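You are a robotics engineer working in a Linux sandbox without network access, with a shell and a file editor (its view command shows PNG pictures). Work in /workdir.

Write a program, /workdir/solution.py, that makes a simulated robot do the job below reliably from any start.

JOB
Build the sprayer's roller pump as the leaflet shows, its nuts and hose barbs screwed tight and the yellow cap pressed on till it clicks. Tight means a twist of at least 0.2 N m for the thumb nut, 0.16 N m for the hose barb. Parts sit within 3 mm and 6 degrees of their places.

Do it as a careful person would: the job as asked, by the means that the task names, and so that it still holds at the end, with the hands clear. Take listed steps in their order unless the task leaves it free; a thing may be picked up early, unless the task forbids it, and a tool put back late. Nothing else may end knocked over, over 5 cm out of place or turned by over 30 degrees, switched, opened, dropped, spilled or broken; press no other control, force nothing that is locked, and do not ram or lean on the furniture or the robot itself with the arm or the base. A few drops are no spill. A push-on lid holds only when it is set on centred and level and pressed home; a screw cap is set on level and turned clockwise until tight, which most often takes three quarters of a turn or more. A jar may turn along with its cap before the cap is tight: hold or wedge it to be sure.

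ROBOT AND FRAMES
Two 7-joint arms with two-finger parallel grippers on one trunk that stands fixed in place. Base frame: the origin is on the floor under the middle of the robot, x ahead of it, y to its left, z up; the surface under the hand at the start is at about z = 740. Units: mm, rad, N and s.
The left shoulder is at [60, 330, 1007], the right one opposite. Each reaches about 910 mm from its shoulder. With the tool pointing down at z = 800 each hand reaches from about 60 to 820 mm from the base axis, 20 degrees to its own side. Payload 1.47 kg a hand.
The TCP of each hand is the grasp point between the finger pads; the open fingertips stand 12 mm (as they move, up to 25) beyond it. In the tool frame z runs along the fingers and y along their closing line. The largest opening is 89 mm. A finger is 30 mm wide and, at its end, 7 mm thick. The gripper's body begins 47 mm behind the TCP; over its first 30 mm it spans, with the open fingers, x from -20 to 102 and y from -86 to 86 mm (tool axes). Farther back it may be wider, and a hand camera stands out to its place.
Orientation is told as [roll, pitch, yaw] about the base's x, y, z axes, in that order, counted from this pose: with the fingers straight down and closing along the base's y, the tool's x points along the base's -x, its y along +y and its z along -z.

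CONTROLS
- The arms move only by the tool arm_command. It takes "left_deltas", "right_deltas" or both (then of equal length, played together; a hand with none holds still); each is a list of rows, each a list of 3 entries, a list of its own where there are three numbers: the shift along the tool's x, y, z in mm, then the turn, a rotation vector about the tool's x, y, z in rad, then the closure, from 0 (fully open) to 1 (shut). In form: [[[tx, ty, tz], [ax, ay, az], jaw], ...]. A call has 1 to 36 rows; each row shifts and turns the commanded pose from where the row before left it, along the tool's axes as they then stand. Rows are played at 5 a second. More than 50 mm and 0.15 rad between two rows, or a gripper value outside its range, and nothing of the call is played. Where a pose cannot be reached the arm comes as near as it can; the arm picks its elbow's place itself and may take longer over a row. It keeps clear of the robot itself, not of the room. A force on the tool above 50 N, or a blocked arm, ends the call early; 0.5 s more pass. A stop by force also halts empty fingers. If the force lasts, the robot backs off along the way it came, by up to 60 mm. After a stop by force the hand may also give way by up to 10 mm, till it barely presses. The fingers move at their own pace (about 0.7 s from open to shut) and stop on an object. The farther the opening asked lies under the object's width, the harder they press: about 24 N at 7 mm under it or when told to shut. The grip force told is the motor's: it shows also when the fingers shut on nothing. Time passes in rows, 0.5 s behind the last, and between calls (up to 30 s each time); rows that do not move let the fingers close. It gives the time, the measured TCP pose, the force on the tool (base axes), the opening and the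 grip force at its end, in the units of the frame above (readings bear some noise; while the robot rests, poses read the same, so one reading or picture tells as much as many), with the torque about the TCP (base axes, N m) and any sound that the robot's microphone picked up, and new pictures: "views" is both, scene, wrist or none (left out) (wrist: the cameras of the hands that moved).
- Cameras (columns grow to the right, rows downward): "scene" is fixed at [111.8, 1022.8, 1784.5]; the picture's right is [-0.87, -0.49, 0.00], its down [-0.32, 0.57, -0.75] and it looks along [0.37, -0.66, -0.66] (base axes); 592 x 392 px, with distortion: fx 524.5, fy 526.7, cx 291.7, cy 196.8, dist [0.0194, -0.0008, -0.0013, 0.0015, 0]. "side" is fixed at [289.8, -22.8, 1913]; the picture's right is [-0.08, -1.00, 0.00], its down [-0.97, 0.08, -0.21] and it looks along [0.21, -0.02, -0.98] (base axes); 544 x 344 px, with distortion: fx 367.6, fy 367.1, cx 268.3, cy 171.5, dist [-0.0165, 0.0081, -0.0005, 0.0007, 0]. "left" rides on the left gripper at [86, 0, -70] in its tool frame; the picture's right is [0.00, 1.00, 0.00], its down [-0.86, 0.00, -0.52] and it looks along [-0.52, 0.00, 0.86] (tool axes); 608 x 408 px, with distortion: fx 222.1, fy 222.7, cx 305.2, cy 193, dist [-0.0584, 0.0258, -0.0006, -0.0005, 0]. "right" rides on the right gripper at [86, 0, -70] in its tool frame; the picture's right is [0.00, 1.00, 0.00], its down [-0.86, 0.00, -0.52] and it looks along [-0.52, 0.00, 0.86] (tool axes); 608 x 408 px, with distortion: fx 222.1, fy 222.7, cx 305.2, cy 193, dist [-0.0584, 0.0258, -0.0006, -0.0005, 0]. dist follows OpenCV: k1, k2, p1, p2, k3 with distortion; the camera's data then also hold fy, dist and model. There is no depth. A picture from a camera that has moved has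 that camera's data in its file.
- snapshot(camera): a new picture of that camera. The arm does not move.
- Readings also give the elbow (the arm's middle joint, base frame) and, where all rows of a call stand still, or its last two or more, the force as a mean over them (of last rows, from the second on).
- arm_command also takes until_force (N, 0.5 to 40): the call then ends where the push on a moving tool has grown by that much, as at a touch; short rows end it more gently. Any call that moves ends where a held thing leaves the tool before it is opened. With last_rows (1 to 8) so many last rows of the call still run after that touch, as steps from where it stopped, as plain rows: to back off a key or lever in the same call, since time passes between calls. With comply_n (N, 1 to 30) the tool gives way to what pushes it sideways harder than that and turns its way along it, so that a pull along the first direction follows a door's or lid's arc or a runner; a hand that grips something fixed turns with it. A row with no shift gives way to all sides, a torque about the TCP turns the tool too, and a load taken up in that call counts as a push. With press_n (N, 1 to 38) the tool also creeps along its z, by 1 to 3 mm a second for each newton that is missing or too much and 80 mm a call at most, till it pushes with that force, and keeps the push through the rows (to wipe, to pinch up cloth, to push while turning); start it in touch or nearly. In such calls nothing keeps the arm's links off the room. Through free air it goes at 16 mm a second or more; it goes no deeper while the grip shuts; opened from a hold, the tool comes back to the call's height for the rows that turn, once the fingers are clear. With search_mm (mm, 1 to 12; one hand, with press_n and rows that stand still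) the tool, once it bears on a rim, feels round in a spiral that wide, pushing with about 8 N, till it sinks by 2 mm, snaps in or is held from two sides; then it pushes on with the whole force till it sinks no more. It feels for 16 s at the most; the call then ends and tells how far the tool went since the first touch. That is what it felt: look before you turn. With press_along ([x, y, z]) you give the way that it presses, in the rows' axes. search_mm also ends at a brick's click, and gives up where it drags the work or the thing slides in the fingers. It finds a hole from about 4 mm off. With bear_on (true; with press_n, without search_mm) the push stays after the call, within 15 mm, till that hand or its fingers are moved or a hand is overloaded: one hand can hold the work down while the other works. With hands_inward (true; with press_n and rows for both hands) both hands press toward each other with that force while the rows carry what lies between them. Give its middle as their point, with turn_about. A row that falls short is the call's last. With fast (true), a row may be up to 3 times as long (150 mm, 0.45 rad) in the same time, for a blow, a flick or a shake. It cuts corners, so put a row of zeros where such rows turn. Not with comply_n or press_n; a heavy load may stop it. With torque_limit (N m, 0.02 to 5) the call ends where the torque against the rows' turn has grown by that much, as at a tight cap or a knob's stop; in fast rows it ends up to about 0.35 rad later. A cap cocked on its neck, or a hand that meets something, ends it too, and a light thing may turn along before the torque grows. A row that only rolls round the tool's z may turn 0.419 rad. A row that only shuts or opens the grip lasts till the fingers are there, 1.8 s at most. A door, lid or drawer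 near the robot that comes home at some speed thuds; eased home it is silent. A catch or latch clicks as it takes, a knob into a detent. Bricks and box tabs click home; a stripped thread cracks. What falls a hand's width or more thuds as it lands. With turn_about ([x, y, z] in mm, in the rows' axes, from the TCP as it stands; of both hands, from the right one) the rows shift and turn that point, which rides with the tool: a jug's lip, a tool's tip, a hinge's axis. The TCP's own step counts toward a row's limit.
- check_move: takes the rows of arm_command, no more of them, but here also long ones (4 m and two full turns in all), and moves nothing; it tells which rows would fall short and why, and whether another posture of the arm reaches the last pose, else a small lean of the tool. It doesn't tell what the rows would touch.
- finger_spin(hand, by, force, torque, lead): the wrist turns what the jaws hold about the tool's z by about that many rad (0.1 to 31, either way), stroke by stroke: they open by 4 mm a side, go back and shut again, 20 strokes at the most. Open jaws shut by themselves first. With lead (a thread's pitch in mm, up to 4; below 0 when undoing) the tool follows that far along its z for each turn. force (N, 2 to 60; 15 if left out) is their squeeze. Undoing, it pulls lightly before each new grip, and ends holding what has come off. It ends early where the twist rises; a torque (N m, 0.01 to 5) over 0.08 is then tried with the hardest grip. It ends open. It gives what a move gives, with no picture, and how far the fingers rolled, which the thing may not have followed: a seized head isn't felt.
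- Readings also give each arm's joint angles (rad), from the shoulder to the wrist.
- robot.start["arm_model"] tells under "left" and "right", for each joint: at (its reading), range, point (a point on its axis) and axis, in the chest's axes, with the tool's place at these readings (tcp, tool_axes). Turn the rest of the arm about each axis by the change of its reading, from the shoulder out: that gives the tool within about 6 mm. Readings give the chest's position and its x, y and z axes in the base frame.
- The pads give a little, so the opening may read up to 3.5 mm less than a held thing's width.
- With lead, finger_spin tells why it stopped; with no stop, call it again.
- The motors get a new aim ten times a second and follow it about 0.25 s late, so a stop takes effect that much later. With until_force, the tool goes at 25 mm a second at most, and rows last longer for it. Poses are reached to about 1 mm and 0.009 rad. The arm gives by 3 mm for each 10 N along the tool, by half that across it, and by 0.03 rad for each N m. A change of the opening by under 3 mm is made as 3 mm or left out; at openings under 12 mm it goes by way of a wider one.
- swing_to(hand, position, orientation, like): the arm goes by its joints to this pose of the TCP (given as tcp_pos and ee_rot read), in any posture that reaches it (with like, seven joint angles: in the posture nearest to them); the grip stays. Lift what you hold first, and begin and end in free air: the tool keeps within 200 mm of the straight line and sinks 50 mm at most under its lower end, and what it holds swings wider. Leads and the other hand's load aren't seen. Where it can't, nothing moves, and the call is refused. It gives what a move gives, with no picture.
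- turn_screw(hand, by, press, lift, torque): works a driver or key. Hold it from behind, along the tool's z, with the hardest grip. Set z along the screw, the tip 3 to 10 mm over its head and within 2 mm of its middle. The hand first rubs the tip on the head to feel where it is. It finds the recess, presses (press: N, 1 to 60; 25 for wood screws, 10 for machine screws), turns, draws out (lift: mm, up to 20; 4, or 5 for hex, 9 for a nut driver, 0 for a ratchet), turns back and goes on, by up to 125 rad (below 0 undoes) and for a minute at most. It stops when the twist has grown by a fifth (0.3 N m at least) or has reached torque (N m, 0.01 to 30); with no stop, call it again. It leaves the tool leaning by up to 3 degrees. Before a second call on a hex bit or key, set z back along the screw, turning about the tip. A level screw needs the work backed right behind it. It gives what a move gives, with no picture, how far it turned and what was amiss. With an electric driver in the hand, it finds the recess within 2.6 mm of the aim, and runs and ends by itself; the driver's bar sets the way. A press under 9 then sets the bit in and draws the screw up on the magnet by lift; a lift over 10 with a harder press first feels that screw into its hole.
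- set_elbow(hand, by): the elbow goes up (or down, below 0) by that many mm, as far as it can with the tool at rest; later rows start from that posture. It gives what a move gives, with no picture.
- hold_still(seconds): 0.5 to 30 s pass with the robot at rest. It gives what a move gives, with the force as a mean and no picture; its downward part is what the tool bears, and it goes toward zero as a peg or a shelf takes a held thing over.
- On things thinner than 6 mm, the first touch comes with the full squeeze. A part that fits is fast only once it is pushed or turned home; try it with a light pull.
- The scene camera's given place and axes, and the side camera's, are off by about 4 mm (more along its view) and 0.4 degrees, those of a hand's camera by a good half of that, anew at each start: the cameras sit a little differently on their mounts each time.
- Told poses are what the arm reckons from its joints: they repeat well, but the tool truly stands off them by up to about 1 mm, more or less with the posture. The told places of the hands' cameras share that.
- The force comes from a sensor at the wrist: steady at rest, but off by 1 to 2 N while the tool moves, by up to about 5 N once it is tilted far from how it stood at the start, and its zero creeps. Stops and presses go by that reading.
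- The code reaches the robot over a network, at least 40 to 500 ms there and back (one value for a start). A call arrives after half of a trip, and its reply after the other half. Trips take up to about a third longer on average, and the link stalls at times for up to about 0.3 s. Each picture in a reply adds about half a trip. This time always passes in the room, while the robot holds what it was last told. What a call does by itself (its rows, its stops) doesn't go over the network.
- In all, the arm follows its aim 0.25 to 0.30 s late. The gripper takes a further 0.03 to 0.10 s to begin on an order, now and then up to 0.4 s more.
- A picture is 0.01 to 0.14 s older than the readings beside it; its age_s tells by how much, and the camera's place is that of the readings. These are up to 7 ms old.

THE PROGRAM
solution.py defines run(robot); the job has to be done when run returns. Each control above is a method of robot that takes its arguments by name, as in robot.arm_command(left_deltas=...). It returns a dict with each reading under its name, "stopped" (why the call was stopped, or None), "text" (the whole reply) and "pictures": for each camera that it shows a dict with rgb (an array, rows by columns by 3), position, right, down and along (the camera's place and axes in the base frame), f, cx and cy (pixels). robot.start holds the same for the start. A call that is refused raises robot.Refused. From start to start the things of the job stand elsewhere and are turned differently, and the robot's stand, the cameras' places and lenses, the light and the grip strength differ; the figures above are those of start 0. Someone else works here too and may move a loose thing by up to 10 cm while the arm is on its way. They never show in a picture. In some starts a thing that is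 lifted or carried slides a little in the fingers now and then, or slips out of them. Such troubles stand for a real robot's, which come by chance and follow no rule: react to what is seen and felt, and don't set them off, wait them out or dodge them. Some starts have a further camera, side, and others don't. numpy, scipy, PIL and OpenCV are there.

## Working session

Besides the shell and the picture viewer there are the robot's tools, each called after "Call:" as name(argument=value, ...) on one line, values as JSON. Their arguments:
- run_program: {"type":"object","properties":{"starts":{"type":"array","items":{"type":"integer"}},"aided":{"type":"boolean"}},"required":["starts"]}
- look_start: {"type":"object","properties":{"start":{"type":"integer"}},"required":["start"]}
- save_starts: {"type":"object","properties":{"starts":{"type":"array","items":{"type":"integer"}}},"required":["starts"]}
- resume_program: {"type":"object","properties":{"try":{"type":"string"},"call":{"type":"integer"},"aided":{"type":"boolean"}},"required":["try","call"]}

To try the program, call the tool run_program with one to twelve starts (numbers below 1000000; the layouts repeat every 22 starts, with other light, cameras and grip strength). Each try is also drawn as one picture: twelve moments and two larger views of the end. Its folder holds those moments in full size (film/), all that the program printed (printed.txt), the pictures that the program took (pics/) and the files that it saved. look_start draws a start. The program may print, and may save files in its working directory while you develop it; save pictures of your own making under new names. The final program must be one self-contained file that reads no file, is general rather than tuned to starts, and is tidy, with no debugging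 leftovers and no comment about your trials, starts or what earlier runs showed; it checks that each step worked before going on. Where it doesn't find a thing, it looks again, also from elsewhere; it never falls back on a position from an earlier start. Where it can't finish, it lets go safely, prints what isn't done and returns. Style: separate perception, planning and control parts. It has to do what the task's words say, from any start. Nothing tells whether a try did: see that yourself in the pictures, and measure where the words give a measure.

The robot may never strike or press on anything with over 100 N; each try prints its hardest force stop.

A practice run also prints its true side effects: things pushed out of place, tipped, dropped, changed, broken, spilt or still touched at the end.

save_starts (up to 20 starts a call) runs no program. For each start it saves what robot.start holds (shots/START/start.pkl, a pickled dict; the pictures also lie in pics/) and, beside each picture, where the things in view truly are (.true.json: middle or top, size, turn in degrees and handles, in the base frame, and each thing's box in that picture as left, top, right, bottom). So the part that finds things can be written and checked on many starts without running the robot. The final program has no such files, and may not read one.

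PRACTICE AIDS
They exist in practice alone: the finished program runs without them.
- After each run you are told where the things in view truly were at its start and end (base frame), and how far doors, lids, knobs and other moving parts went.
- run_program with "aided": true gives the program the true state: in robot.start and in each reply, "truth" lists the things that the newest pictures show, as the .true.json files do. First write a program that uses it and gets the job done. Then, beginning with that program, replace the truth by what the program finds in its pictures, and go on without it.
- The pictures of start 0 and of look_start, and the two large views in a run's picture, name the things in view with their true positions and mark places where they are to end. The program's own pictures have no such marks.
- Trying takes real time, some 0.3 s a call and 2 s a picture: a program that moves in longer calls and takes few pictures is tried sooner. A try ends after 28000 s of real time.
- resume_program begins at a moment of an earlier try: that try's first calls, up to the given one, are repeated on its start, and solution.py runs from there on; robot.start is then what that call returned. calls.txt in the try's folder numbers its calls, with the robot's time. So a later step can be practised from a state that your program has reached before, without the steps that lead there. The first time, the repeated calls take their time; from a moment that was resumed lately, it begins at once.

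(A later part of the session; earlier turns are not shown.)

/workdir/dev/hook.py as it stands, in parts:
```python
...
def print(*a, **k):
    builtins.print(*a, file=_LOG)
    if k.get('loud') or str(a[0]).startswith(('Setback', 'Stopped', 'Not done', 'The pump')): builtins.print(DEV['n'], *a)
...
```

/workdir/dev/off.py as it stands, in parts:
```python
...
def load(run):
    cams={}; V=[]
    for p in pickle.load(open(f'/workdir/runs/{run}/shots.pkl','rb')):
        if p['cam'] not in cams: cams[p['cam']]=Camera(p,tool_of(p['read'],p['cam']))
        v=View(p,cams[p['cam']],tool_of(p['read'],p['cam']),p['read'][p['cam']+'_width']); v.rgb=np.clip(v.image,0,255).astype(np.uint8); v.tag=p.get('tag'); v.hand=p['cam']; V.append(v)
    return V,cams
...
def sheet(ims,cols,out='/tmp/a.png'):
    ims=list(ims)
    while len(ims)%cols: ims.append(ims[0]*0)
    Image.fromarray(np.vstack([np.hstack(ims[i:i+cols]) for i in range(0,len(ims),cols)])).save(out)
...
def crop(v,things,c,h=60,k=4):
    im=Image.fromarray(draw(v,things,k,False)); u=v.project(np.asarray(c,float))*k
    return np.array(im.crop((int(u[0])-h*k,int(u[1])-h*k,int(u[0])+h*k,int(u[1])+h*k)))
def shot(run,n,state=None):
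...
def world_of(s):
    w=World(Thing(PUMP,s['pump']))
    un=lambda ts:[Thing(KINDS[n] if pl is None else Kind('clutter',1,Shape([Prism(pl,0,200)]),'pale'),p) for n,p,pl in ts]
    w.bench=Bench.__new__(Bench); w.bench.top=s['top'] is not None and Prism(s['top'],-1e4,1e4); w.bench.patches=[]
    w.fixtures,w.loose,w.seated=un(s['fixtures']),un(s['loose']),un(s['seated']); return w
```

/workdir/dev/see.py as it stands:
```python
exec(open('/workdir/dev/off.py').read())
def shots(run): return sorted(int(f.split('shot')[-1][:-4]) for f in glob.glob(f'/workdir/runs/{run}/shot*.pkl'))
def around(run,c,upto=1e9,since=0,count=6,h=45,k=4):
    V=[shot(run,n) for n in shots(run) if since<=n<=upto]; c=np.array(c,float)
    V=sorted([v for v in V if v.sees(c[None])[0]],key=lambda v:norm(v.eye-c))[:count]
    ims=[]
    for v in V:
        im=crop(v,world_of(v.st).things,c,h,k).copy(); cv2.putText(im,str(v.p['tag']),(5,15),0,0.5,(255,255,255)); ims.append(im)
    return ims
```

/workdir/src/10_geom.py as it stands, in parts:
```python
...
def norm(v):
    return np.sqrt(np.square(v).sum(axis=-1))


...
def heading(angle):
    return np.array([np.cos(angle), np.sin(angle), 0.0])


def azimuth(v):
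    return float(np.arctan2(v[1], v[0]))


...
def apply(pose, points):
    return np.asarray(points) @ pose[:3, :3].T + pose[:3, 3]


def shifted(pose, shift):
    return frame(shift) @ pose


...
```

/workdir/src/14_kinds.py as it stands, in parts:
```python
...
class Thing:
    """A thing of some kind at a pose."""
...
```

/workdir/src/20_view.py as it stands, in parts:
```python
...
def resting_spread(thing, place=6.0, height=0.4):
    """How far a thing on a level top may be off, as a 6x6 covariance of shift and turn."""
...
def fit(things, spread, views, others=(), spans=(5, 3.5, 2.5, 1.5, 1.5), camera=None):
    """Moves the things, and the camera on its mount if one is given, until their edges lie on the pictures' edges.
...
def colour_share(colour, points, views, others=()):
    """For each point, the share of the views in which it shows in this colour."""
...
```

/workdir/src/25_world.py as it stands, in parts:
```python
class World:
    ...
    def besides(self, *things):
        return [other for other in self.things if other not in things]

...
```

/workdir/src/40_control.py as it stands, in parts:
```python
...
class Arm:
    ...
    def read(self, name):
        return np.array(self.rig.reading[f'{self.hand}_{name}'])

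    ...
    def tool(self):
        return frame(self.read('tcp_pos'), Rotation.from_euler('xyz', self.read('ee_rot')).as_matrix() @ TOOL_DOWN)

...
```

```bash
cd /workdir && cat > /tmp/s.py <<'E'
exec(open('/workdir/dev/see.py').read())
import re
rng=np.random.default_rng(0)
rows=[]
for run in ('018_start22','018_start33'):
  L=open(f'/workdir/runs/{run}/log.txt').read().split('\n'); last=0; ns=[]
  for l in L:
    m=re.match(r'(\d+) ',l)
    if m: last=int(m[1])
    if l.startswith('   # A'): ns.append(last+1)
  for n in ns[:24]:
    v=shot(run,n); w=world_of(v.st)
    t=min(w.loose,key=lambda t:norm((t.middle-v.tool[:3,3])[:2]))
    o=w.besides(t); tall=[x for x in o if x.kind.height>50]
    def sc(t):
        e=fit([t],resting_spread(t,3.0),[v],o)
        pts=apply(t.pose,t.kind.spots[0][1])[None]
        return e, float(colour_share(t.kind.colour,pts,[v],tall).mean()), float(colour_share('table',pts,[v],tall).mean())
    s=sc(t); bad=[]
    for k in range(14):
        u=Thing(t.kind,shifted(t.pose,heading(rng.uniform(0,7))*rng.uniform(4,25)))
        q=sc(u)
        if norm(u.middle-t.middle)>2.0: bad.append((q[0]+q[1]-q[2],*q,norm(u.middle-t.middle)))
    print(n,t.kind.name[:6],np.array(s),'%.2f'%(s[0]+s[1]-s[2]),'worst false',np.array(max(bad,key=lambda b:b[1])), len(bad))
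E
python /tmp/s.py
```

```text
45 rotor [0.77 0.97 0.  ] 1.74 worst false [ 0.47  0.18  0.62  0.33 18.04] 10
91 rotor [0.81 0.97 0.  ] 1.78 worst false [ 0.82  0.2   0.77  0.15 21.57] 13
113 roller [0.75 0.68 0.  ] 1.43 worst false [-0.12  0.27  0.21  0.59 15.81] 11
161 roller [0.75 0.74 0.  ] 1.48 worst false [1.04 0.29 0.86 0.11 9.73] 13
185 roller [0.73 0.81 0.  ] 1.54 worst false [1.17 0.51 0.73 0.07 3.81] 11
209 roller [0.77 0.96 0.  ] 1.73 worst false [-0.11  0.27  0.27  0.66 17.79] 11
232 roller [0.67 0.94 0.  ] 1.61 worst false [-0.17  0.3   0.22  0.69 18.07] 12
256 roller [0.62 0.56 0.  ] 1.17 worst false [-0.27  0.23  0.12  0.63 15.35] 10
303 roller [0.71 0.96 0.  ] 1.66 worst false [-0.1   0.28  0.26  0.64 17.69] 13
365 roller [0.71 0.61 0.  ] 1.31 worst false [0.79 0.36 0.56 0.12 4.52] 11
420 roller [0.82 0.79 0.  ] 1.61 worst false [ 0.28  0.23  0.53  0.47 22.01] 12
445 roller [0.75 0.89 0.  ] 1.64 worst false [1.08 0.41 0.76 0.09 4.54] 11
469 roller [0.75 0.91 0.  ] 1.66 worst false [1.33 0.43 0.91 0.   4.19] 12
493 roller [0.78 1.   0.  ] 1.77 worst false [ 0.04  0.33  0.36  0.64 18.41] 11
517 roller [0.73 1.   0.  ] 1.72 worst false [-0.02  0.3   0.34  0.66 17.72] 11
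591 roller [0.66 1.   0.  ] 1.65 worst false [-0.73  0.26  0.    1.   19.6 ] 13
604 roller [0.72 0.64 0.  ] 1.36 worst false [-0.22  0.25  0.11  0.58 16.42] 10
650 roller [0.81 1.   0.  ] 1.80 worst false [1.13 0.31 0.91 0.09 5.83] 14
673 roller [0.6  0.73 0.  ] 1.33 worst false [1.57 0.76 0.81 0.   2.84] 13
719 roller [0.74 1.   0.  ] 1.73 worst false [ 1.4   0.46  0.94  0.   10.51] 14
736 roller [0.89 0.93 0.  ] 1.81 worst false [-0.06  0.32  0.26  0.64 17.3 ] 10
759 roller [0.87 0.91 0.  ] 1.77 worst false [1.46 0.61 0.86 0.   2.76] 13
774 roller [0.72 0.76 0.  ] 1.47 worst false [1.15 0.48 0.69 0.02 4.45] 13
787 roller [0.75 0.76 0.  ] 1.51 worst false [1.24 0.5  0.74 0.   2.47] 12
45 rotor [0.78 0.95 0.  ] 1.73 worst false [0.87 0.17 0.83 0.13 7.39] 11
90 rotor [0.78 0.97 0.  ] 1.75 worst false [1.17 0.24 0.93 0.   4.01] 13
111 roller [0.74 0.76 0.  ] 1.50 worst false [ 0.01  0.33  0.29  0.61 16.15] 12
135 roller [0.82 0.66 0.  ] 1.48 worst false [0.9  0.43 0.58 0.11 5.46] 11
158 roller [0.68 0.59 0.  ] 1.27 worst false [0.46 0.28 0.39 0.21 8.94] 13
205 roller [0.77 0.69 0.  ] 1.45 worst false [-0.31  0.27  0.09  0.68 18.69] 12
229 roller [0.7  0.69 0.  ] 1.39 worst false [-0.28  0.24  0.17  0.69 18.66] 12
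278 roller [0.7  0.88 0.  ] 1.57 worst false [0.67 0.25 0.71 0.29 8.13] 12
301 roller [0.69 0.66 0.  ] 1.34 worst false [ 0.01  0.33  0.26  0.58 15.5 ] 11
348 roller [0.77 1.   0.  ] 1.76 worst false [1.13 0.29 0.89 0.06 5.71] 10
420 roller [0.74 0.93 0.  ] 1.66 worst false [0.39 0.31 0.49 0.41 7.04] 13
433 roller [0.83 0.64 0.  ] 1.46 worst false [-0.81  0.18  0.    1.   19.13] 10
457 roller [0.7  0.96 0.  ] 1.66 worst false [0.69 0.29 0.64 0.24 7.58] 9
470 roller [0.74 0.64 0.  ] 1.38 worst false [0.91 0.45 0.53 0.07 5.44] 13
518 roller [0.73 0.74 0.  ] 1.47 worst false [1.03 0.29 0.81 0.07 9.34] 12
541 roller [0.89 1.   0.  ] 1.88 worst false [ 0.2   0.28  0.44  0.53 12.84] 10
555 roller [0.7  0.81 0.  ] 1.51 worst false [ 0.6   0.21  0.69  0.31 17.61] 11
579 end pl [0.82 0.88 0.  ] 1.69 worst false [1.14 0.25 0.91 0.01 3.7 ] 12
603 thumb  [0.81 0.94 0.  ] 1.75 worst false [1.11 0.37 0.82 0.08 7.06] 12
668 thumb  [0.78 0.94 0.  ] 1.72 worst false [1.17 0.34 0.9  0.06 6.78] 14
737 thumb  [0.78 0.96 0.  ] 1.73 worst false [1.23 0.28 0.96 0.   4.43] 11
751 thumb  [0.82 0.98 0.  ] 1.79 worst false [1.21 0.34 0.92 0.04 6.04] 12
866 thumb  [0.76 0.94 0.  ] 1.69 worst false [ 0.42  0.25  0.56  0.38 16.55] 13
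934 seal [0.9 1.  0. ] 1.89 worst false [1.07 0.28 0.9  0.1  2.57] 12
```

```bash
cd /workdir && sed -n 266,286p runs/018_start22/log.txt | cut -c1-230; echo; sed -n 355,378p runs/018_start22/log.txt | cut -c1-230; sed -n 488,530p runs/018_start22/log.txt | cut -c1-200
```

```text
302 r arm_c 1  t506 [ 746.5 -326.1  855.3] F [ 0.1  0.6 -0.4] w 32.8 g 0.1 tw 0.01  
   # A roller(746.5,-327.0,740.1) 1.48 moved [-0.02 -0.35  0.05] err [-0.56 -0.03  0.1 ] tilt 0 yaw 88.0
304 r arm_c 3  t507 [ 746.3 -327.5  817. ] F [ 0.1  0.6 -0.7] w 32.8 g 0.0 tw 0.00  
305 r arm_c 6 {'until_force': 4.0} t509 [ 746.6 -327.1  795.5] F [ 0.3  0.4 -0.7] w 32.8 g 0.1 tw 0.01  
306 r arm_c 1  t510 [ 746.6 -327.1  795.6] F [ 0.4  0.3 -0.6] w 18.9 g 19.9 tw 0.01  
307 r arm_c 5  t512 [ 746.2 -327.3  825.7] F [ 0.2  0.4 -0.9] w 18.9 g 19.8 tw 0.00  
308 r arm_c 6  t514 [ 745.8 -327.3  951. ] F [ 0.4  0.3 -1.3] w 18.9 g 19.6 tw 0.00  
309 r swing   t517 [566.2  -0.1 950.5] F [ 0.4  0.4 -0.9] w 18.9 g 19.5 tw 0.01  
310 r arm_c 3  t518 [566.1  -0.6 916.2] F [ 0.2  0.4 -0.8] w 18.9 g 19.6 tw 0.01  
   # held 311 rolle | [ 0.27 -0.04  0.03] [ 0.  -0.1 -0. ] 0.73 | [-0.18 -0.04  1.34] [-0.   4.9  0. ] 0.71 true [ 0.06  0.23 -0.3 ] tilt 0
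   # pump pump body(600.2,-0.1,740.0 y0.0) 0.79 rotor(600.1,-0.5,752.7 y0.0)
312 r arm_c 3  t520 [565.7  -0.4 879.6] F [ 0.2  0.2 -0.8] w 18.9 g 19.3 tw 0.01  
   # held 313 rolle | [ 0.15 -0.03 -0.  ] [ 0. -0. -0.] 0.62 | [-0.62 -0.04  1.44] [ 0.   5.3 -0. ] 0.83 true [ 0.09 -0.26  0.06] tilt 0
   # pump pump body(600.1,-0.1,740.2 y-0.0) 0.78 rotor(600.1,-0.3,752.8 y0.1)
314 r arm_c 2  t521 [566.1  -0.4 873.8] F [ 0.2  0.5 -0.8] w 18.9 g 19.4 tw 0.01  
315 r arm_c 14 {'press_n': 8.0, 'comply_n': 1.5} t525 [566.1  -0.  840.2] F [-0.7  0.3  6.2] w 18.9 g 19.6 tw 0.03  
316 r arm_c 1  t526 [566.   -0.1 840.2] F [ 0.3  0.5 -0.7] w 25.6 g 0.1 tw -0.00  
317 r arm_c 4  t528 [565.1  -1.5 870.1] F [ 0.1  0.4 -0.7] w 26.0 g 0.0 tw -0.00  
   # top roller(566.3,-0.3,770.8) 0.50 err [ 4.26 -0.35  0.76] tilt 0 yaw 29.0
Setback: the roller does not show in its seat.
319 r arm_c 8  t530 [564.4  -0.9 925.2] F [ 0.2  0.3 -0.6] w 25.6 g 0.1 tw 0.01  

418 r swing   t749 [ 766.1 -269.5  854.8] F [ 0.2  0.3 -0.3] w 88.8 g 0.1 tw 0.01  
419 r arm_c 1  t750 [ 766.2 -269.8  855.2] F [ 0.1  0.2 -0.2] w 32.8 g 0.0 tw 0.01  
   # A roller(766.1,-270.5,740.4) 1.18 moved [ 0.13 -0.55  0.04] err [0.06 0.49 0.4 ] tilt 0 yaw 100.0
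421 r arm_c 3  t752 [ 766.  -270.7  817.2] F [ 0.1  0.1 -0.4] w 32.8 g 0.0 tw 0.01  
422 r arm_c 6 {'until_force': 4.0} t754 [ 765.7 -271.   795.7] F [ 0.2  0.2 -0.4] w 32.8 g 0.1 tw 0.01  
423 r arm_c 1  t755 [ 765.6 -271.1  795.8] F [ 0.   0.3 -0.4] w 18.9 g 19.6 tw 0.01  
424 r arm_c 5  t757 [ 765.2 -271.1  825.6] F [ 0.3  0.4 -0.6] w 18.9 g 19.7 tw 0.01  
425 r arm_c 7  t759 [ 745.1 -272.7  950.7] F [ 0.1  0.2 -0.4] w 18.9 g 19.7 tw 0.01  
426 r swing   t763 [565.7  -0.2 949.7] F [ 0.1  0.2 -0.7] w 18.9 g 19.4 tw 0.01  
427 r arm_c 3  t765 [565.9  -0.4 915.5] F [ 0.1  0.2 -0.4] w 18.9 g 20.5 tw 0.01  
   # held 428 rolle | [-0.09 -0.01  0.01] [ 0. -0. -0.] 0.76 | [-2.63  0.04  2.63] [ 0.   3.3 -0. ] 0.93 true [-0.2  -0.54  0.1 ] tilt 0
   # pump pump body(600.1,-0.2,739.9 y0.0) 0.85 rotor(600.1,-0.5,752.6 y-0.1)
429 r arm_c 3  t766 [566.2  -0.2 879.3] F [ 0.2  0.2 -0.4] w 18.9 g 19.5 tw 0.02  
   # held 430 rolle | [0.04 0.03 0.  ] [ 0. -0. -0.] 0.54 | [-2.22  0.06  2.4 ] [ 0.   3.6 -0. ] 0.78 true [ 0.06 -0.85 -0.11] tilt 0
   # pump pump body(600.3,0.0,740.1 y0.0) 0.83 rotor(600.3,-0.3,752.8 y-0.1)
431 r arm_c 2  t768 [566.1  -0.1 874.1] F [ 0.1  0.2 -0.6] w 18.9 g 19.1 tw 0.01  
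432 r arm_c 14 {'press_n': 8.0, 'comply_n': 1.5} t771 [567.6   0.5 869.5] F [-0.3 -0.5  8.1] w 18.9 g 20.0 tw 0.01  
433 r arm_c 2 {'press_n': 8.0, 'search_mm': 4} t788 [567.5   0.1 867.9] F [ 0.4 -0.5  8.4] w 18.9 g 19.6 tw 0.01 {'the right tool went since the first touch': [-0.2, -0.2, -1.4]} 
434 r arm_c 12 {'press_n': 8.0, 'comply_n': 1.5} t791 [567.2  -0.2 868. ] F [0.9 0.3 7.9] w 18.9 g 19.4 tw 0.01  
435 r arm_c 16 {'press_n': 8.0, 'comply_n': 1.5} t795 [567.2  -0.1 867.9] F [0.5 0.1 8. ] w 18.9 g 19.9 tw 0.00  
436 r arm_c 12 {'press_n': 8.0, 'comply_n': 1.5} t798 [567.4  -0.1 867.9] F [0.8 0.2 7.9] w 18.9 g 20.0 tw 0.01  
Setback: the roller does not go in.
437 r arm_c 9  t801 [565.9  -1.2 921.1] F [ 0.3  0.3 -0.5] w 18.9 g 19.6 tw 0.00  
438 r swing   t804 [424.4  75.2 860.5] F [ 0.5  0.2 -0.6] w 18.9 g 19.9 tw 0.01  
529 r arm_c 2 {'press_n': 8.0, 'search_mm': 4} t1031 [567.4   0.9 867.1] F [-1.3 -1.1  8.8] w 18.9 g 19.6 tw 0.02 {'the right tool went since the first touch': [0.5, 0.0, -2.5]} 
530 r arm_c 12 {'press_n': 8.0, 'comply_n': 1.5} t1034 [567.3   1.4 867.1] F [0.2 0.  7.4] w 18.9 g 19.9 tw 0.02  
531 r arm_c 16 {'press_n': 8.0, 'comply_n': 1.5} t1038 [567.8   1.3 866.9] F [0.3 0.7 7. ] w 18.9 g 19.3 tw 0.02  
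532 r arm_c 12 {'press_n': 8.0, 'comply_n': 1.5} t1041 [568.    1.7 866.9] F [-0.2 -0.2  8.7] w 18.9 g 19.6 tw 0.02  
Setback: the roller does not go in.
533 r arm_c 9  t1043 [566.4   1.1 920.4] F [ 0.   0.7 -0.6] w 18.9 g 19.6 tw 0.02  
534 r swing   t1045 [425.3  73.7 860.3] F [ 0.1  0.6 -0.1] w 10.7 g 0.2 tw 0.02 {'stopped': 'stopped (right hand): the held thing left the tool', 'stopped (right hand)': 'the held thing left the tool'
Setback: the right arm did not get there: stopped (right hand): the held thing left the tool; the commanded pose is now the measured one.
535 r arm_c 1  t1046 [425.5  73.7 860.4] F [ 0.   0.3 -0.2] w 25.6 g 0.1 tw 0.02  
536 r arm_c 8  t1048 [425.9  73.7 916. ] F [ 0.5  0.4 -0.1] w 25.6 g 0.1 tw 0.01  
== state 536 next roller 14
537 r swing   t1051 [380.8 -99.6 959.9] F [ 0.4  0.3 -0.5] w 25.6 g 0.1 tw 0.01  
538 r arm_c 1  t1053 [380.8 -99.5 960.1] F [ 0.3  0.5 -0.6] w 88.8 g 0.0 tw 0.01  
540 r swing   t1055 [ 380.4 -379.9  960.4] F [ 0.2 -0.1 -0.3] w 88.8 g 0.1 tw 0.01  
542 r swing   t1057 [ 550.9 -379.4  959.8] F [-0.2  0.8 -0.4] w 88.8 g 0.0 tw 0.01  
544 r swing   t1060 [ 709.9 -351.   959.4] F [ 0.5  0.2 -0.2] w 88.8 g 0.2 tw 0.03  
546 r swing   t1062 [710.5 -91.4 960. ] F [ 0.4  0.4 -0.3] w 88.8 g 0.0 tw 0.01  
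548 r swing   t1065 [ 550.4 -130.8  960.3] F [ 0.4  0.3 -0.2] w 88.8 g 0.0 tw 0.01  
550 r swing   t1069 [600.   -0.1 900.2] F [ 0.5  0.1 -0.3] w 88.8 g 0.1 tw 0.02  
552 r swing   t1072 [600.5  -0.5 899.9] F [ 0.4  0.5 -0.1] w 88.8 g 0.1 tw 0.02  
554 r swing   t1075 [599.9  -0.1 900.4] F [0.2 0.4 0.1] w 88.8 g 0.0 tw 0.02  
556 r swing   t1078 [600.2   0.2 900.1] F [ 0.1  0.3 -0.3] w 88.8 g 0.0 tw 0.02  
558 r swing   t1081 [ 330.1 -479.9 1020.2] F [0.2 0.5 0. ] w 88.8 g 0.0 tw 0.03  
559 l swing   t1085 [380.   99.5 959.3] F [-0.7 -0.6 -0.3] w 88.4 g 0.0 tw -0.01  
561 l swing   t1088 [380.2 380.3 959.9] F [-0.5 -0.7 -0.2] w 88.4 g 0.0 tw -0.01  
563 l swing   t1090 [549.9 380.2 960. ] F [-0.9 -0.4  0.4] w 88.4 g 0.1 tw -0.00  
565 l swing   t1092 [710.1 349.5 959.5] F [-0.7 -0.9 -0.3] w 88.4 g 0.1 tw 0.01  
567 l swing   t1095 [710.2  91.4 960.5] F [-0.9 -0.6  0. ] w 88.4 g 0.1 tw 0.00  
569 l swing   t1098 [550.7 130.  959.2] F [-0.7 -0.5 -0.5] w 88.4 g 0.0 tw 0.00  
571 l swing   t1103 [600.8  -0.  900. ] F [ 0.  -0.5  0. ] w 88.4 g 0.1 tw -0.01  
573 l swing   t1106 [600.7  -0.3 900.2] F [ 0.2 -0.2 -0.1] w 88.4 g 0.1 tw 0.00  
575 l swing   t1109 [601.1  -0.3 900.4] F [ 0.  -0.1 -0.2] w 88.4 g 0.0 tw 0.00  
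577 l swing   t1112 [601.2  -0.5 900.4] F [-0.1 -0.2 -0.1] w 88.4 g 0.1 tw -0.01  
   # map ['pump body(600.4,-0.1,739.8 y-0.1)', 'rotor(600.2,-0.1,752.5 y-0.9)', 'roller(633.0,-0.6,770.5)', 'roller(623.7,23.0,770.5)', 'roller(600.0,33.2,770.5)', 'roller(576.4,23.3,770.4)', 'leaflet
579 l swing   t1138 [ 330.2  479.5 1020.5] F [ 0.4 -0.4  0.2] w 88.4 g 0.1 tw -0.01  cpu20.9
580 r swing   t1142 [ 754.5 -437.4  872.7] F [ 0.4  0.7 -0.2] w 88.8 g 0.1 tw 0.02  
582 r swing   t1154 [ 330.3 -479.8 1020.2] F [ 0.1 -0.2  0. ] w 88.8 g 0.1 tw 0.02  cpu8.4
583 l swing   t1157 [539.8  88.3 867.9] F [-0.1 -0.2 -0.1] w 88.4 g 0.0 tw 0.00  
585 l swing   t1168 [ 330.1  480.4 1019.8] F [ 0.4 -0.4  0. ] w 88.4 g 0.1 tw 0.01  cpu7.4
586 r swing   t1171 [540.8 -94.3 868.1] F [ 0.2  0.3 -0.2] w 88.8 g 0.0 tw 0.01  
   # top roller(566.4,0.4,770.4) 1.00 err [ 0.36 -0.57  0.45] tilt 0 yaw 31.0
== state 587 next roller 13
   # plan left roller(750.0,21.0,740.0) lean 12 face -30 open 33/19 cost 6.0 -> [420.49  77.61 794.55]
```

```bash
cd /workdir && ls start0 start0/pics shots/0 shots/0/pics runs/018_start33 runs/018_start33/film | grep -v -E "^(shot|state)[0-9]" | tr '\n' ' '; echo; python - <<'E'
import json,glob
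f=sorted(glob.glob('/workdir/shots/0/pics/*.true.json'))[0]
d=json.load(open(f)); print(f); print(json.dumps(d)[:1500])
E
```

```text
runs/018_start33: calls.txt film film.png log.txt pics printed.txt solution.py  runs/018_start33/film: 00_0s.png 01_56s.png 02_135s.png 03_276s.png 04_443s.png 05_715s.png 06_1035s.png 07_1275s.png 08_1570s.png 09_2044s.png 10_2526s.png 11_2981s.png  shots/0: pics start.pkl  shots/0/pics: 000_left.json 000_left.png 000_left.true.json 000_right.json 000_right.png 000_right.true.json 000_scene.json 000_scene.png 000_scene.true.json 000_side.json 000_side.png 000_side.true.json  start0: pics  start0/pics: 000_left.json 000_left.png 000_right.json 000_right.png 000_scene.json 000_scene.png 000_side.json 000_side.png 
/workdir/shots/0/pics/000_left.true.json
{"time_s": 0.0, "things": [{"name": "slotted rotor", "centre": [764.0, 334.0, 795.0], "size": [81.0, 81.0, 111.0], "yaw": -160.0, "tilt": 0, "foot_top_z": [740.0, 851.0], "box": [360, 249, 389, 297]}, {"name": "pump roller", "centre": [766.0, -271.0, 762.0], "size": [19.0, 19.0, 44.0], "yaw": 100.0, "tilt": 0, "foot_top_z": [740.0, 784.0], "box": [121, 253, 141, 271]}, {"name": "pump roller", "centre": [391.0, 24.0, 762.0], "size": [19.0, 19.0, 44.0], "yaw": 70.0, "tilt": 0, "foot_top_z": [740.0, 784.0], "box": [207, 86, 228, 102]}, {"name": "pump roller", "centre": [747.0, -327.0, 762.0], "size": [19.0, 19.0, 44.0], "yaw": 88.0, "tilt": 0, "foot_top_z": [740.0, 784.0], "box": [94, 247, 116, 266]}, {"name": "pump roller", "centre": [728.0, -378.0, 762.0], "size": [19.0, 19.0, 44.0], "yaw": 104.0, "tilt": 0, "foot_top_z": [740.0, 784.0], "box": [67, 242, 91, 261]}, {"name": "pump roller", "centre": [503.0, -284.0, 749.0], "size": [19.0, 19.0, 44.0], "yaw": -82.0, "tilt": 90, "foot_top_z": [736.0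, 762.0], "box": [55, 147, 84, 172]}, {"name": "pump roller", "centre": [750.0, 21.0, 762.0], "size": [19.0, 19.0, 44.0], "yaw": -135.0, "tilt": 0, "foot_top_z": [740.0, 784.0], "box": [242, 250, 253, 269]}, {"name": "pump roller", "centre": [461.0, -340.0, 762.0], "size": [19.0, 19.0, 44.0], "yaw": 64.0, "tilt": 0, "foot_top_z": [740.0, 784.0], "box": [-12, 129, 35, 148]}, {"name": "pump roller", "centre": [407.0, -143.0, 762.0], "size": [19.0, 19.0, 44.0], "yaw": -173.0, "tilt": 0, "f
```

View /workdir/start0/pics/000_scene.png

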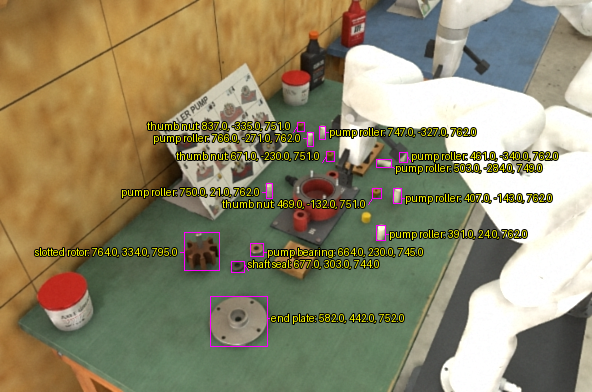

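```bash
cd /workdir && cat > /tmp/s.py <<'E'
exec(open('/workdir/dev/see.py').read())
for run in ('013_start14','014_start14','018_start22','018_start33'):
    last=None
    for n in shots(run):
        p=pickle.load(open(f'/workdir/runs/{run}/shot{n}.pkl','rb'))
        T=p.get('truth') or []
        ro=[t for t in T if t['name']=='slotted rotor' and abs(t['centre'][2]-808)<2]
        if not ro: continue
        c=np.array(ro[0]['centre'])
        R=sorted((int(round(np.degrees(azimuth(np.array(t['centre'])-c))/45))%8,round(float(norm((np.array(t['centre'])-c)[:2])),1)) for t in T if t['name']=='pump roller' and abs(t['centre'][2]-792)<2)
        s=(R,ro[0]['yaw'])
        if s!=last and len(R)>=len(last[0] if last else []): print(run,n,c,s); last=s
E
python /tmp/s.py | cut -c1-200
```

```text
013_start14 254 [600. 100. 808.] ([], 135.0)
014_start14 600 [600. 100. 808.] ([], 136.0)
018_start22 106 [600.  -1. 808.] ([], 180.0)
018_start22 176 [600.  -1. 808.] ([(0, 33.0)], -180.0)
018_start22 200 [600.  -1. 808.] ([(0, 33.0), (1, 33.9)], -180.0)
018_start22 223 [600.  -1. 808.] ([(0, 33.0), (1, 33.9), (2, 35.0)], -180.0)
018_start22 247 [600.   0. 808.] ([(0, 33.0), (1, 33.2), (2, 34.0), (3, 33.2)], 180.0)
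018_start22 318 [600.   0. 808.] ([(0, 33.0), (1, 33.2), (2, 34.0), (3, 33.2), (4, 38.0)], 180.0)
018_start22 445 [600.   0. 808.] ([(0, 33.0), (1, 33.2), (2, 34.0), (3, 33.2), (4, 37.0)], 179.0)
018_start22 469 [600.  -1. 808.] ([(0, 33.0), (1, 33.9), (2, 35.0), (3, 34.0), (4, 37.0)], 179.0)
018_start22 493 [600.   0. 808.] ([(0, 33.0), (1, 33.2), (2, 34.0), (3, 33.9), (4, 36.0)], 179.0)
018_start22 517 [600.   0. 808.] ([(0, 33.0), (1, 33.2), (2, 34.0), (3, 33.2), (4, 34.0)], 179.0)
018_start22 539 [600.   0. 808.] ([(0, 33.0), (1, 32.6), (2, 34.0), (3, 33.2), (4, 34.0)], 178.0)
018_start22 664 [600.   0. 808.] ([(0, 33.0), (1, 32.6), (2, 34.0), (3, 33.2), (4, 34.0), (5, 34.0)], 178.0)
018_start22 750 [600.   0. 808.] ([(0, 33.0), (1, 32.6), (2, 34.0), (3, 33.2), (4, 34.0), (5, 34.0), (6, 34.0)], 178.0)
018_start33 104 [600. 100. 808.] ([], 180.0)
018_start33 126 [600. 100. 808.] ([(3, 33.2)], 180.0)
018_start33 149 [600. 100. 808.] ([(3, 33.2), (4, 36.0)], 180.0)
018_start33 220 [600. 100. 808.] ([(1, 33.9), (3, 33.2), (4, 36.0)], 180.0)
018_start33 292 [600. 100. 808.] ([(1, 33.9), (3, 33.2), (4, 36.0), (5, 35.4)], 180.0)
018_start33 362 [600. 100. 808.] ([(1, 33.9), (3, 33.2), (4, 36.0), (5, 35.4), (6, 35.0)], 180.0)
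018_start33 448 [600. 100. 808.] ([(1, 33.9), (2, 33.0), (3, 33.2), (4, 36.0), (5, 35.4), (6, 35.0)], -180.0)
018_start33 532 [600. 100. 808.] ([(1, 33.9), (2, 33.0), (3, 33.2), (4, 36.0), (5, 35.4), (6, 35.0), (7, 32.6)], -179.0)
018_start33 570 [600. 100. 808.] ([(0, 34.0), (1, 33.9), (2, 33.0), (3, 33.2), (4, 36.0), (5, 35.4), (6, 35.0), (7, 32.6)], -179.0)
018_start33 594 [600. 100. 808.] ([(0, 34.0), (1, 33.9), (2, 33.0), (3, 33.2), (4, 36.0), (5, 35.4), (6, 35.0), (7, 33.2)], -179.0)
018_start33 986 [601. 100. 808.] ([(0, 33.0), (1, 33.2), (2, 33.0), (3, 33.9), (4, 37.0), (5, 36.1), (6, 35.0), (7, 32.5)], -179.0)
```

```bash
cd /workdir && grep -h "# touch" runs/018_start*/log.txt | tr '\n' ' ' | sed 's/   # touch//g'; echo; sed -n 880,945p runs/018_start33/log.txt | cut -c1-190 | grep -n -E "held|top|touch|press_n|state"; cat > /tmp/s.py <<'E'
exec(open('/workdir/dev/see.py').read())
run='018_start33'; ims=[]
ns=[n for n in shots(run) if 935<n<1030]; print(ns)
for n in ns:
    v=shot(run,n)
    if norm(v.tool[:2,3]-[600,100])<10:
        im=crop(v,[],[600.3,100,842],40,3).copy(); cv2.putText(im,str(n),(5,15),0,0.5,(255,255,255)); ims.append(im)
sheet(ims[:12],6)
E
python /tmp/s.py
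```

```text
 rotor 1.1  roller 0.1  roller -0.0  roller -0.3  roller -0.4  roller -0.2  roller -0.2  rotor 0.1  roller -0.3  roller -0.4  roller -0.4  roller -0.4  roller -0.2  roller -1.0  roller -0.6  end plate -0.4  thumb nut -0.1  thumb nut 0.2  thumb nut -0.3  thumb nut 0.2  seal -0.3 
8:   # held 941 seal | [0.34 0.02 0.05] [ 0.  0. -0.] 0.44 | [-3.4   0.08  3.98] [ 0.  -0.4  0. ] 0.80 true [-0.31  0.8   0.9 ] tilt 0
11:   # held 943 seal | [0.12 0.02 0.03] [ 0. -0. -0.] 0.42 | [-3.78  0.07  4.03] [ 0.  -1.2  0. ] 0.74 true [-0.75  0.48  0.75] tilt 0
14:945 l arm_c 13 {'press_n': 8.0, 'comply_n': 1.5} t1750 [599.8 100.  863.8] F [-2.2 -0.6  7.4] w 34.7 g 26.9 tw -0.03  
17:   # top seal(600.3,100.0,823.0) 0.89 err [ 0.3  -0.   -0.02] tilt 0 yaw -87.0
20:951 l arm_c 8 {'press_n': 8.0, 'comply_n': 1.5} t1758 [600.2  99.4 864.2] F [-1.3 -0.9  8. ] w 18.8 g 0.1 tw -0.05  
21:   # touch seal -0.3
23:== state 952 next bearing 4
38:966 l arm_c 13 {'until_force': 3} t1786 [668.7 325.  770.9] F [-2.5 -1.8  0. ] w 33.9 g 21.8 tw -0.00 {'stopped': 'stopped in row 13 (left hand): touch'} 
41:== state 968 next bearing 4
53:   # held 979 beari | [-0.33  0.11  0.03] [ 0.  0. -0.] 0.86 | [-1.14  0.08  0.83] [ 0.  -0.3  0. ] 0.89 true [ 0.28  0.6  -0.21] tilt 0
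56:   # held 981 beari | [-0.04  0.01  0.04] [ 0. -0.  0.] 0.87 | [-0.79  0.    0.78] [ 0.  -0.6  0. ] 0.87 true [ 1.06 -0.   -0.04] tilt 0
59:983 l arm_c 14 {'press_n': 8.0, 'comply_n': 1.5} t1811 [600.6  99.6 863.8] F [-2.1 -0.3  7.3] w 34.7 g 26.3 tw -0.05  
62:   # top bearing(600.3,100.0,831.2) 0.23 err [-0.71 -0.03  0.68] tilt 0 yaw -177.0
64:== state 986 next bearing 4
[941, 943, 948, 958, 972, 979, 981, 986, 989, 991, 993, 995, 997, 999, 1001, 1003, 1005, 1007, 1010, 1012, 1014, 1016, 1018, 1020, 1022, 1024, 1026, 1028]
```

View /tmp/a.png

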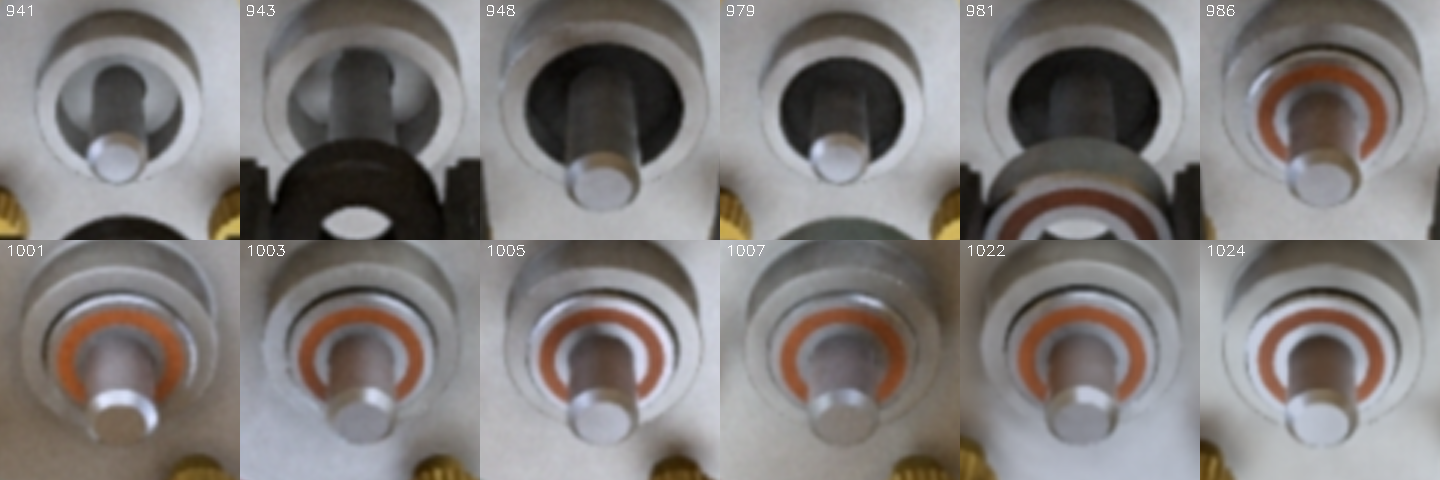

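```bash
cd /workdir && grep -h "# held" runs/018_start*/log.txt | sed 's/   # held //; s/  */ /g' | awk 'NR%2==1' | cut -c1-150; sed -n 505,530p runs/018_start22/calls.txt | cut -c1-100 | tail -3; grep -n "^5[12][0-9] " runs/018_start22/log.txt | cut -c1-150 | tail -12
```

```text
99 rotor | [ 0.2 -0.01 0. ] [0.2 0.1 0.1] 0.77 | [ 0.2 -0.03 0.2 ] [0.2 0.6 0.1] 0.78 true [-0.5 0.76 1.04] tilt 0
169 rolle | [ 0.3 0.03 -0.01] [-0. 0. -0.] 0.69 | [-1.25 0.04 1.5 ] [-0. 2.9 0. ] 0.94 true [-0.17 0.09 -0.44] tilt 0
193 rolle | [ 0.72 -0.04 0.02] [ 0. 0. -0.] 0.36 | [-0.28 -0.01 2.82] [ 0. 2.9 -0. ] 0.68 true [0.22 0.5 2.74] tilt 1
216 rolle | [-0. 0.04 0. ] [ 0. -0. 0.] 0.65 | [-1.87 0.04 1.73] [-0. 2.9 0. ] 0.83 true [ 1. 0.28 -1.04] tilt 0
240 rolle | [ 0.14 -0.02 0.01] [ 0. 0. -0.] 0.75 | [-2.12 0.02 2.39] [ 0. 3.2 -0. ] 0.95 true [ 0.52 -0.76 -0.6 ] tilt 0
311 rolle | [ 0.27 -0.04 0.03] [ 0. -0.1 -0. ] 0.73 | [-0.18 -0.04 1.34] [-0. 4.9 0. ] 0.71 true [ 0.06 0.23 -0.3 ] tilt 0
428 rolle | [-0.09 -0.01 0.01] [ 0. -0. -0.] 0.76 | [-2.63 0.04 2.63] [ 0. 3.3 -0. ] 0.93 true [-0.2 -0.54 0.1 ] tilt 0
452 rolle | [-0.1 -0.03 0. ] [ 0. -0. 0.] 0.74 | [-2.67 0.03 2.67] [ 0. 3.5 -0. ] 0.95 true [-0.2 -0.47 0.46] tilt 0
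476 rolle | [ 0.18 -0.03 0.02] [-0. -0.1 0. ] 0.68 | [ 2.29 0.01 -1.63] [-0. -0.3 -0. ] 0.65 true [-0.53 -0.41 -0.02] tilt 0
500 rolle | [0.41 0.03 0.03] [-0. -0.1 -0. ] 0.75 | [ 1.32 0.03 -1.01] [-0. -1.9 -0. ] 0.86 true [-0.42 0.57 0.26] tilt 0
524 rolle | [ 0.05 0.09 -0. ] [-0. -0. -0.] 0.68 | [0.13 0.09 0.67] [-0. 5.1 0.1] 0.81 true [ 0.33 0.01 -0.55] tilt 0
657 rolle | [ 0.44 -0.01 0.01] [ 0. 0. -0.] 0.34 | [-0.44 -0.01 3.28] [ 0. 4.2 -0. ] 0.75 true [0.46 0.07 2.56] tilt 0
743 rolle | [-0.39 0.12 0. ] [-0. -0.1 -0. ] 0.60 | [-0.48 0.12 -1.15] [-0. 2. 0.1] 0.71 true [-1.17 0.74 0.22] tilt 0
97 rotor | [ 0.4 0.19 -0.14] [-0. 0.3 0. ] 0.75 | [ 0.7 0.23 -0.42] [-0.1 0.8 -0. ] 0.75 true [-0.41 0.05 0.07] tilt 1
119 rolle | [ 0.71 -0. 0.03] [ 0. -0. -0.] 0.71 | [ 0.7 -0.01 0.9 ] [ 0. 5.4 -0. ] 0.71 true [ 1.22 -0.48 0.25] tilt 0
142 rolle | [ 0.94 -0.01 0.04] [ 0. -0. 0.] 0.62 | [ 3.06 0.05 -1.38] [ 0. -0.7 0. ] 0.70 true [ 1.39 -0.6 -0.29] tilt 0
213 rolle | [-0.16 0.12 -0.01] [-0. -0. 0.] 0.61 | [-0.72 0.12 0.43] [-0. 1. 0.] 0.56 true [-0.22 0.82 -0.23] tilt 1
285 rolle | [ 0.71 -0.06 0.02] [ 0. 0. -0.] 0.65 | [ 0.74 -0.01 -0.82] [ 0. 2.5 -0. ] 0.70 true [ 1.52 0.11 -0.37] tilt 0
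355 rolle | [ 0.09 -0.03 0.01] [ 0. -0. 0.] 0.57 | [ 0.79 -0.02 -0.92] [ 0. -2.1 0. ] 0.55 true [-1.08 -0.07 -0.16] tilt 0
441 rolle | [0.05 0. 0. ] [ 0. -0. 0.] 0.72 | [-2.38 0.09 2.49] [-0. 3.9 0. ] 0.81 true [-0.42 0.08 -0.12] tilt 1
525 rolle | [0.13 0.08 0.01] [-0. 0. 0.] 0.56 | [-0.95 0.08 0.7 ] [-0. 2.5 0. ] 0.68 true [ 0.68 -0.64 -0.48] tilt 0
563 rolle | [0.41 0.06 0.03] [-0. -0. 0.] 0.73 | [ 1.31 0.04 -0.93] [-0. -1.8 -0. ] 0.81 true [0.47 0.35 0.3 ] tilt 0
587 end p | [ 0.11 0.07 -0.12] [-0.1 0. -0.1] 0.64 | [ 0.16 0.05 -0.3 ] [-0.1 0.1 -0.1] 0.65 true [-0.16 0.37 -0.2 ] tilt 0
610 thumb | [-0.03 0.09 -0.02] [-0. -0. 0.] 0.92 | [ 0.19 0.09 -0.27] [-0. -0.1 -0. ] 0.92 true [ 0.25 -0.78 0.17] tilt 1
675 thumb | [0.24 0.08 0.01] [ 0. 0. -0.] 0.86 | [0.21 0.07 0.06] [ 0. 0.4 -0. ] 0.86 true [ 0.32 0.25 -0.1 ] tilt 0
758 thumb | [-0.27 0.04 -0.05] [ 0. -0. -0.] 0.93 | [ 0.38 0.04 -0.75] [ 0. -0. -0.] 0.93 true [-0.17 -0.91 -0.26] tilt 1
873 thumb | [0.19 0.06 0.03] [ 0. 0. -0.] 0.81 | [-0.22 0.06 0.49] [ 0. 0.3 -0. ] 0.81 true [ 0.65 -1.25 -1.12] tilt 0
941 seal | [0.34 0.02 0.05] [ 0. 0. -0.] 0.44 | [-3.4 0.08 3.98] [ 0. -0.4 0. ] 0.80 true [-0.31 0.8 0.9 ] tilt 0
979 beari | [-0.33 0.11 0.03] [ 0. 0. -0.] 0.86 | [-1.14 0.08 0.83] [ 0. -0.3 0. ] 0.89 true [ 0.28 0.6 -0.21] tilt 0
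528 1013.8 s arm_command
529 1030.8 s arm_command
530 1033.9 s arm_command
472:515 r swing   t995 [424.6 109.9 855.6] F [ 0.2  0.3 -0.4] w 30.9 g 0.1 tw 0.02  
473:516 r arm_c 1  t996 [424.6 109.7 854.5] F [ 0.2  0.3 -0.3] w 33.6 g 0.1 tw 0.02  
475:518 r arm_c 3  t998 [423.8 109.3 816.5] F [ 0.2  0.6 -0.1] w 33.6 g 0.2 tw 0.01  
476:519 r arm_c 6 {'until_force': 4.0} t1000 [423.9 109.5 795.8] F [0.2 0.5 0.1] w 33.6 g 0.0 tw 0.02  
477:520 r arm_c 1  t1001 [423.9 109.6 795.9] F [0.1 0.6 0.1] w 18.9 g 19.8 tw 0.02  
478:521 r arm_c 5  t1002 [423.9 109.8 825.7] F [ 0.5  0.4 -0.3] w 18.9 g 19.4 tw 0.01  
479:522 r arm_c 3  t1004 [423.7 109.  861.2] F [ 0.2  0.7 -0.1] w 18.9 g 19.3 tw 0.02  
480:523 r swing   t1007 [565.8   0.2 916.3] F [ 0.2  0.7 -0.2] w 18.9 g 20.0 tw 0.01  
483:525 r arm_c 3  t1009 [566.5   0.  879.3] F [ 0.2  0.5 -0.2] w 18.9 g 20.1 tw 0.01  
486:527 r arm_c 2  t1010 [566.5  -0.  874.5] F [ 0.3  0.4 -0.3] w 18.9 g 19.6 tw 0.01  
487:528 r arm_c 14 {'press_n': 8.0, 'comply_n': 1.5} t1014 [567.3   0.8 869.4] F [-0.1 -0.3  7.7] w 18.9 g 19.4 tw 0.01  
488:529 r arm_c 2 {'press_n': 8.0, 'search_mm': 4} t1031 [567.4   0.9 867.1] F [-1.3 -1.1  8.8] w 18.9 g 19.6 tw 0.02 {'the right tool went since the 
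```

```bash
cd /workdir && sed -n 636,700p runs/018_start22/log.txt | cut -c1-330 | grep -v -E "held|pump " | head -48
```

```text
   # plan left roller(524.8,-281.7,749.2 tilt 89) lean -25 face -173 open 33/19 cost 7.2 -> [ 405.71 -247.78  778.72]
717 l swing   t1407 [ 486.9 -286.3  831. ] F [-0.7 -0.3  0.3] w 88.8 g 0.0 tw -0.00  cpu10.9
718 l arm_c 1  t1408 [ 486.9 -286.1  830.7] F [-0.6 -0.4  0.3] w 32.8 g 0.0 tw -0.00  
   # A roller(526.3,-281.3,749.5 tilt 90) 1.33 moved [1.51 0.06 0.14] err [ 1.5  -0.29  0.6 ] tilt 90 yaw -82.0
720 l arm_c 3  t1410 [ 488.1 -286.2  796.3] F [-0.4 -0.7  0.5] w 32.8 g 0.0 tw -0.00  
721 l arm_c 7 {'until_force': 4.0} t1412 [ 488.2 -286.2  770.3] F [-0.9 -0.7  0.3] w 32.8 g 0.0 tw 0.00  
722 l arm_c 1  t1414 [ 488.  -286.5  770.7] F [-0.8 -0.5  0.3] w 18.5 g 27.8 tw 0.00  
723 l arm_c 5  t1416 [ 488.3 -286.3  801.2] F [-0.6 -0.4  0.1] w 18.5 g 27.8 tw -0.00  
724 l arm_c 3  t1417 [ 488.3 -286.   835.8] F [-0.2 -0.7 -0.1] w 18.5 g 27.3 tw 0.01  
725 REFUSED swing_to was refused: it found no way there; nothing moved {'hand': 'left', 'position': [405.7086353810914, -247.78484749535113, 843.7684597412932], 'orientation': [-4.440892098500626e-16, 1.1237933376255773, -2.7580378269951917], 'like': [1.3516971166788028, 1.0468642086862572, 0.0, 1.095681288331813, -1.10818668021
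Setback: swing_to was refused: it found no way there; nothing moved.
726 l arm_c 8  t1420 [ 489.  -286.2  890.4] F [-0.5 -0.8 -0.2] w 18.5 g 27.9 tw 0.01  
727 l swing   t1423 [ 398.7 -185.   869.1] F [0.4 0.1 0.4] w 18.5 g 28.0 tw -0.05  
728 l arm_c 4  t1424 [ 398.2 -185.4  803.8] F [0.3 0.  0.3] w 18.5 g 27.8 tw -0.03  
729 l arm_c 13 {'until_force': 3} t1428 [ 398.7 -185.9  778.2] F [ 0.3 -0.1  1.1] w 18.5 g 28.5 tw -0.05 {'stopped': 'stopped in row 13 (left hand): touch'} 
730 l arm_c 1  t1429 [ 398.7 -185.8  778.2] F [ 0.4 -0.1  1.1] w 30.4 g 0.0 tw -0.04  
731 l arm_c 5  t1431 [ 398.6 -185.7  828.7] F [0.5 0.5 0.3] w 30.9 g 0.0 tw -0.05  
== state 731 next roller 12
   # plan left roller(390.0,-205.0,740.0) lean 0 face -60 open 33/19 cost 1.5 -> 6
732 l arm_c 4  t1433 [ 398.1 -185.8  884.8] F [ 0.2 -0.1  0.5] w 30.9 g 0.0 tw -0.04  cpu1.1
733 l swing   t1437 [ 390.2 -205.2  885.6] F [ 0.2 -0.2  0.1] w 30.9 g 0.1 tw -0.01  
734 l arm_c 3  t1438 [ 390.1 -205.3  855.5] F [ 0.  -0.4  0.1] w 30.9 g 0.1 tw 0.00  
735 l arm_c 1  t1440 [ 390.1 -205.3  855.5] F [ 0.1 -0.5  0.1] w 33.6 g 0.1 tw -0.01  
   # A roller(390.4,-207.0,740.0) 1.59 moved [ 0.44 -2.05  0.02] err [ 1.44 -1.05  0.02] tilt 0 yaw 11.0
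737 l arm_c 3  t1441 [ 390.4 -206.5  816.9] F [ 0.  -0.7  0. ] w 33.6 g 0.0 tw 0.00  
738 l arm_c 6 {'until_force': 4.0} t1443 [ 390.7 -207.   795.3] F [ 0.1 -0.7  0.1] w 33.6 g 0.0 tw 0.00  
739 l arm_c 1  t1444 [ 390.7 -207.   795.5] F [ 0.  -0.8  0.2] w 18.9 g 20.0 tw -0.00  
740 l arm_c 5  t1446 [ 390.7 -206.6  825.5] F [ 0.3 -0.4  0. ] w 18.9 g 20.1 tw -0.01  
741 l arm_c 3  t1447 [ 390.7 -206.1  861.2] F [ 0.2 -0.2 -0.3] w 18.9 g 19.8 tw 0.00  
742 l swing   t1449 [599.1 -33.9 916.7] F [ 0.1 -0.2  0.3] w 18.9 g 19.7 tw 0.01  
744 l arm_c 3  t1450 [599.9 -34.1 879.8] F [-0.1 -0.7 -0.1] w 18.9 g 19.4 tw -0.01  
746 l arm_c 2  t1452 [600.2 -34.1 874.3] F [ 0.  -0.3  0. ] w 18.9 g 20.0 tw -0.01  
747 l arm_c 14 {'press_n': 8.0, 'comply_n': 1.5} t1456 [600.8 -34.6 840.6] F [-0.9  0.8  7.6] w 18.9 g 20.2 tw -0.02  
748 l arm_c 1  t1457 [600.6 -34.5 840.5] F [ 0.4 -0.6  0. ] w 25.6 g 0.0 tw 0.00  
749 l arm_c 4  t1458 [599.7 -34.2 870.7] F [ 0.  -0.2  0. ] w 25.6 g 0.0 tw -0.01  
   # top roller(599.8,-33.9,770.9) 1.00 err [-0.19  0.07  0.9 ] tilt 0 yaw 11.0
751 l arm_c 1  t1460 [599.7 -34.1 870.5] F [-0.1 -0.4  0. ] w 0.0 g 22.8 tw -0.01  
752 l arm_c 2  t1461 [599.1 -33.5 850. ] F [ 0.  -0.5 -0.3] w 0.0 g 23.0 tw -0.01  
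753 l arm_c 8 {'press_n': 8.0, 'comply_n': 1.5} t1464 [599.6 -33.5 839.9] F [-1.4  1.2  7.7] w 0.0 g 23.3 tw -0.03  
   # touch roller -0.2
754 l arm_c 4  t1465 [598.5 -32.5 868.9] F [ 0.4 -0.3 -0.3] w 0.0 g 22.8 tw -0.00  
== state 754 next roller 11
   # plan left roller(334.3,75.9,749.6 tilt 90) lean -25 face 0 open 33/19 cost 6.1 -> [320.14  53.82 778.35]
755 l arm_c 4  t1467 [598.6 -32.9 919.7] F [ 0.  -0.4 -0.2] w 0.0 g 22.2 tw -0.01  
756 l swing   t1470 [328.2  76.  923.9] F [ 1.2 -0.2 -0.6] w 0.0 g 22.7 tw -0.04  
757 l arm_c 5  t1471 [329.1  76.  831. ] F [ 0.9 -0.1 -0.5] w 0.0 g 22.2 tw -0.02  
758 l arm_c 1  t1472 [329.   76.1 831.1] F [ 1.  -0.1 -0.3] w 32.8 g 0.0 tw -0.03  
   # A roller(333.8,75.8,750.0 tilt 91) 1.35 moved [-0.51 -0.17  0.05] err [ 0.76 -0.41 -0.15] tilt 90 yaw 90.0
```

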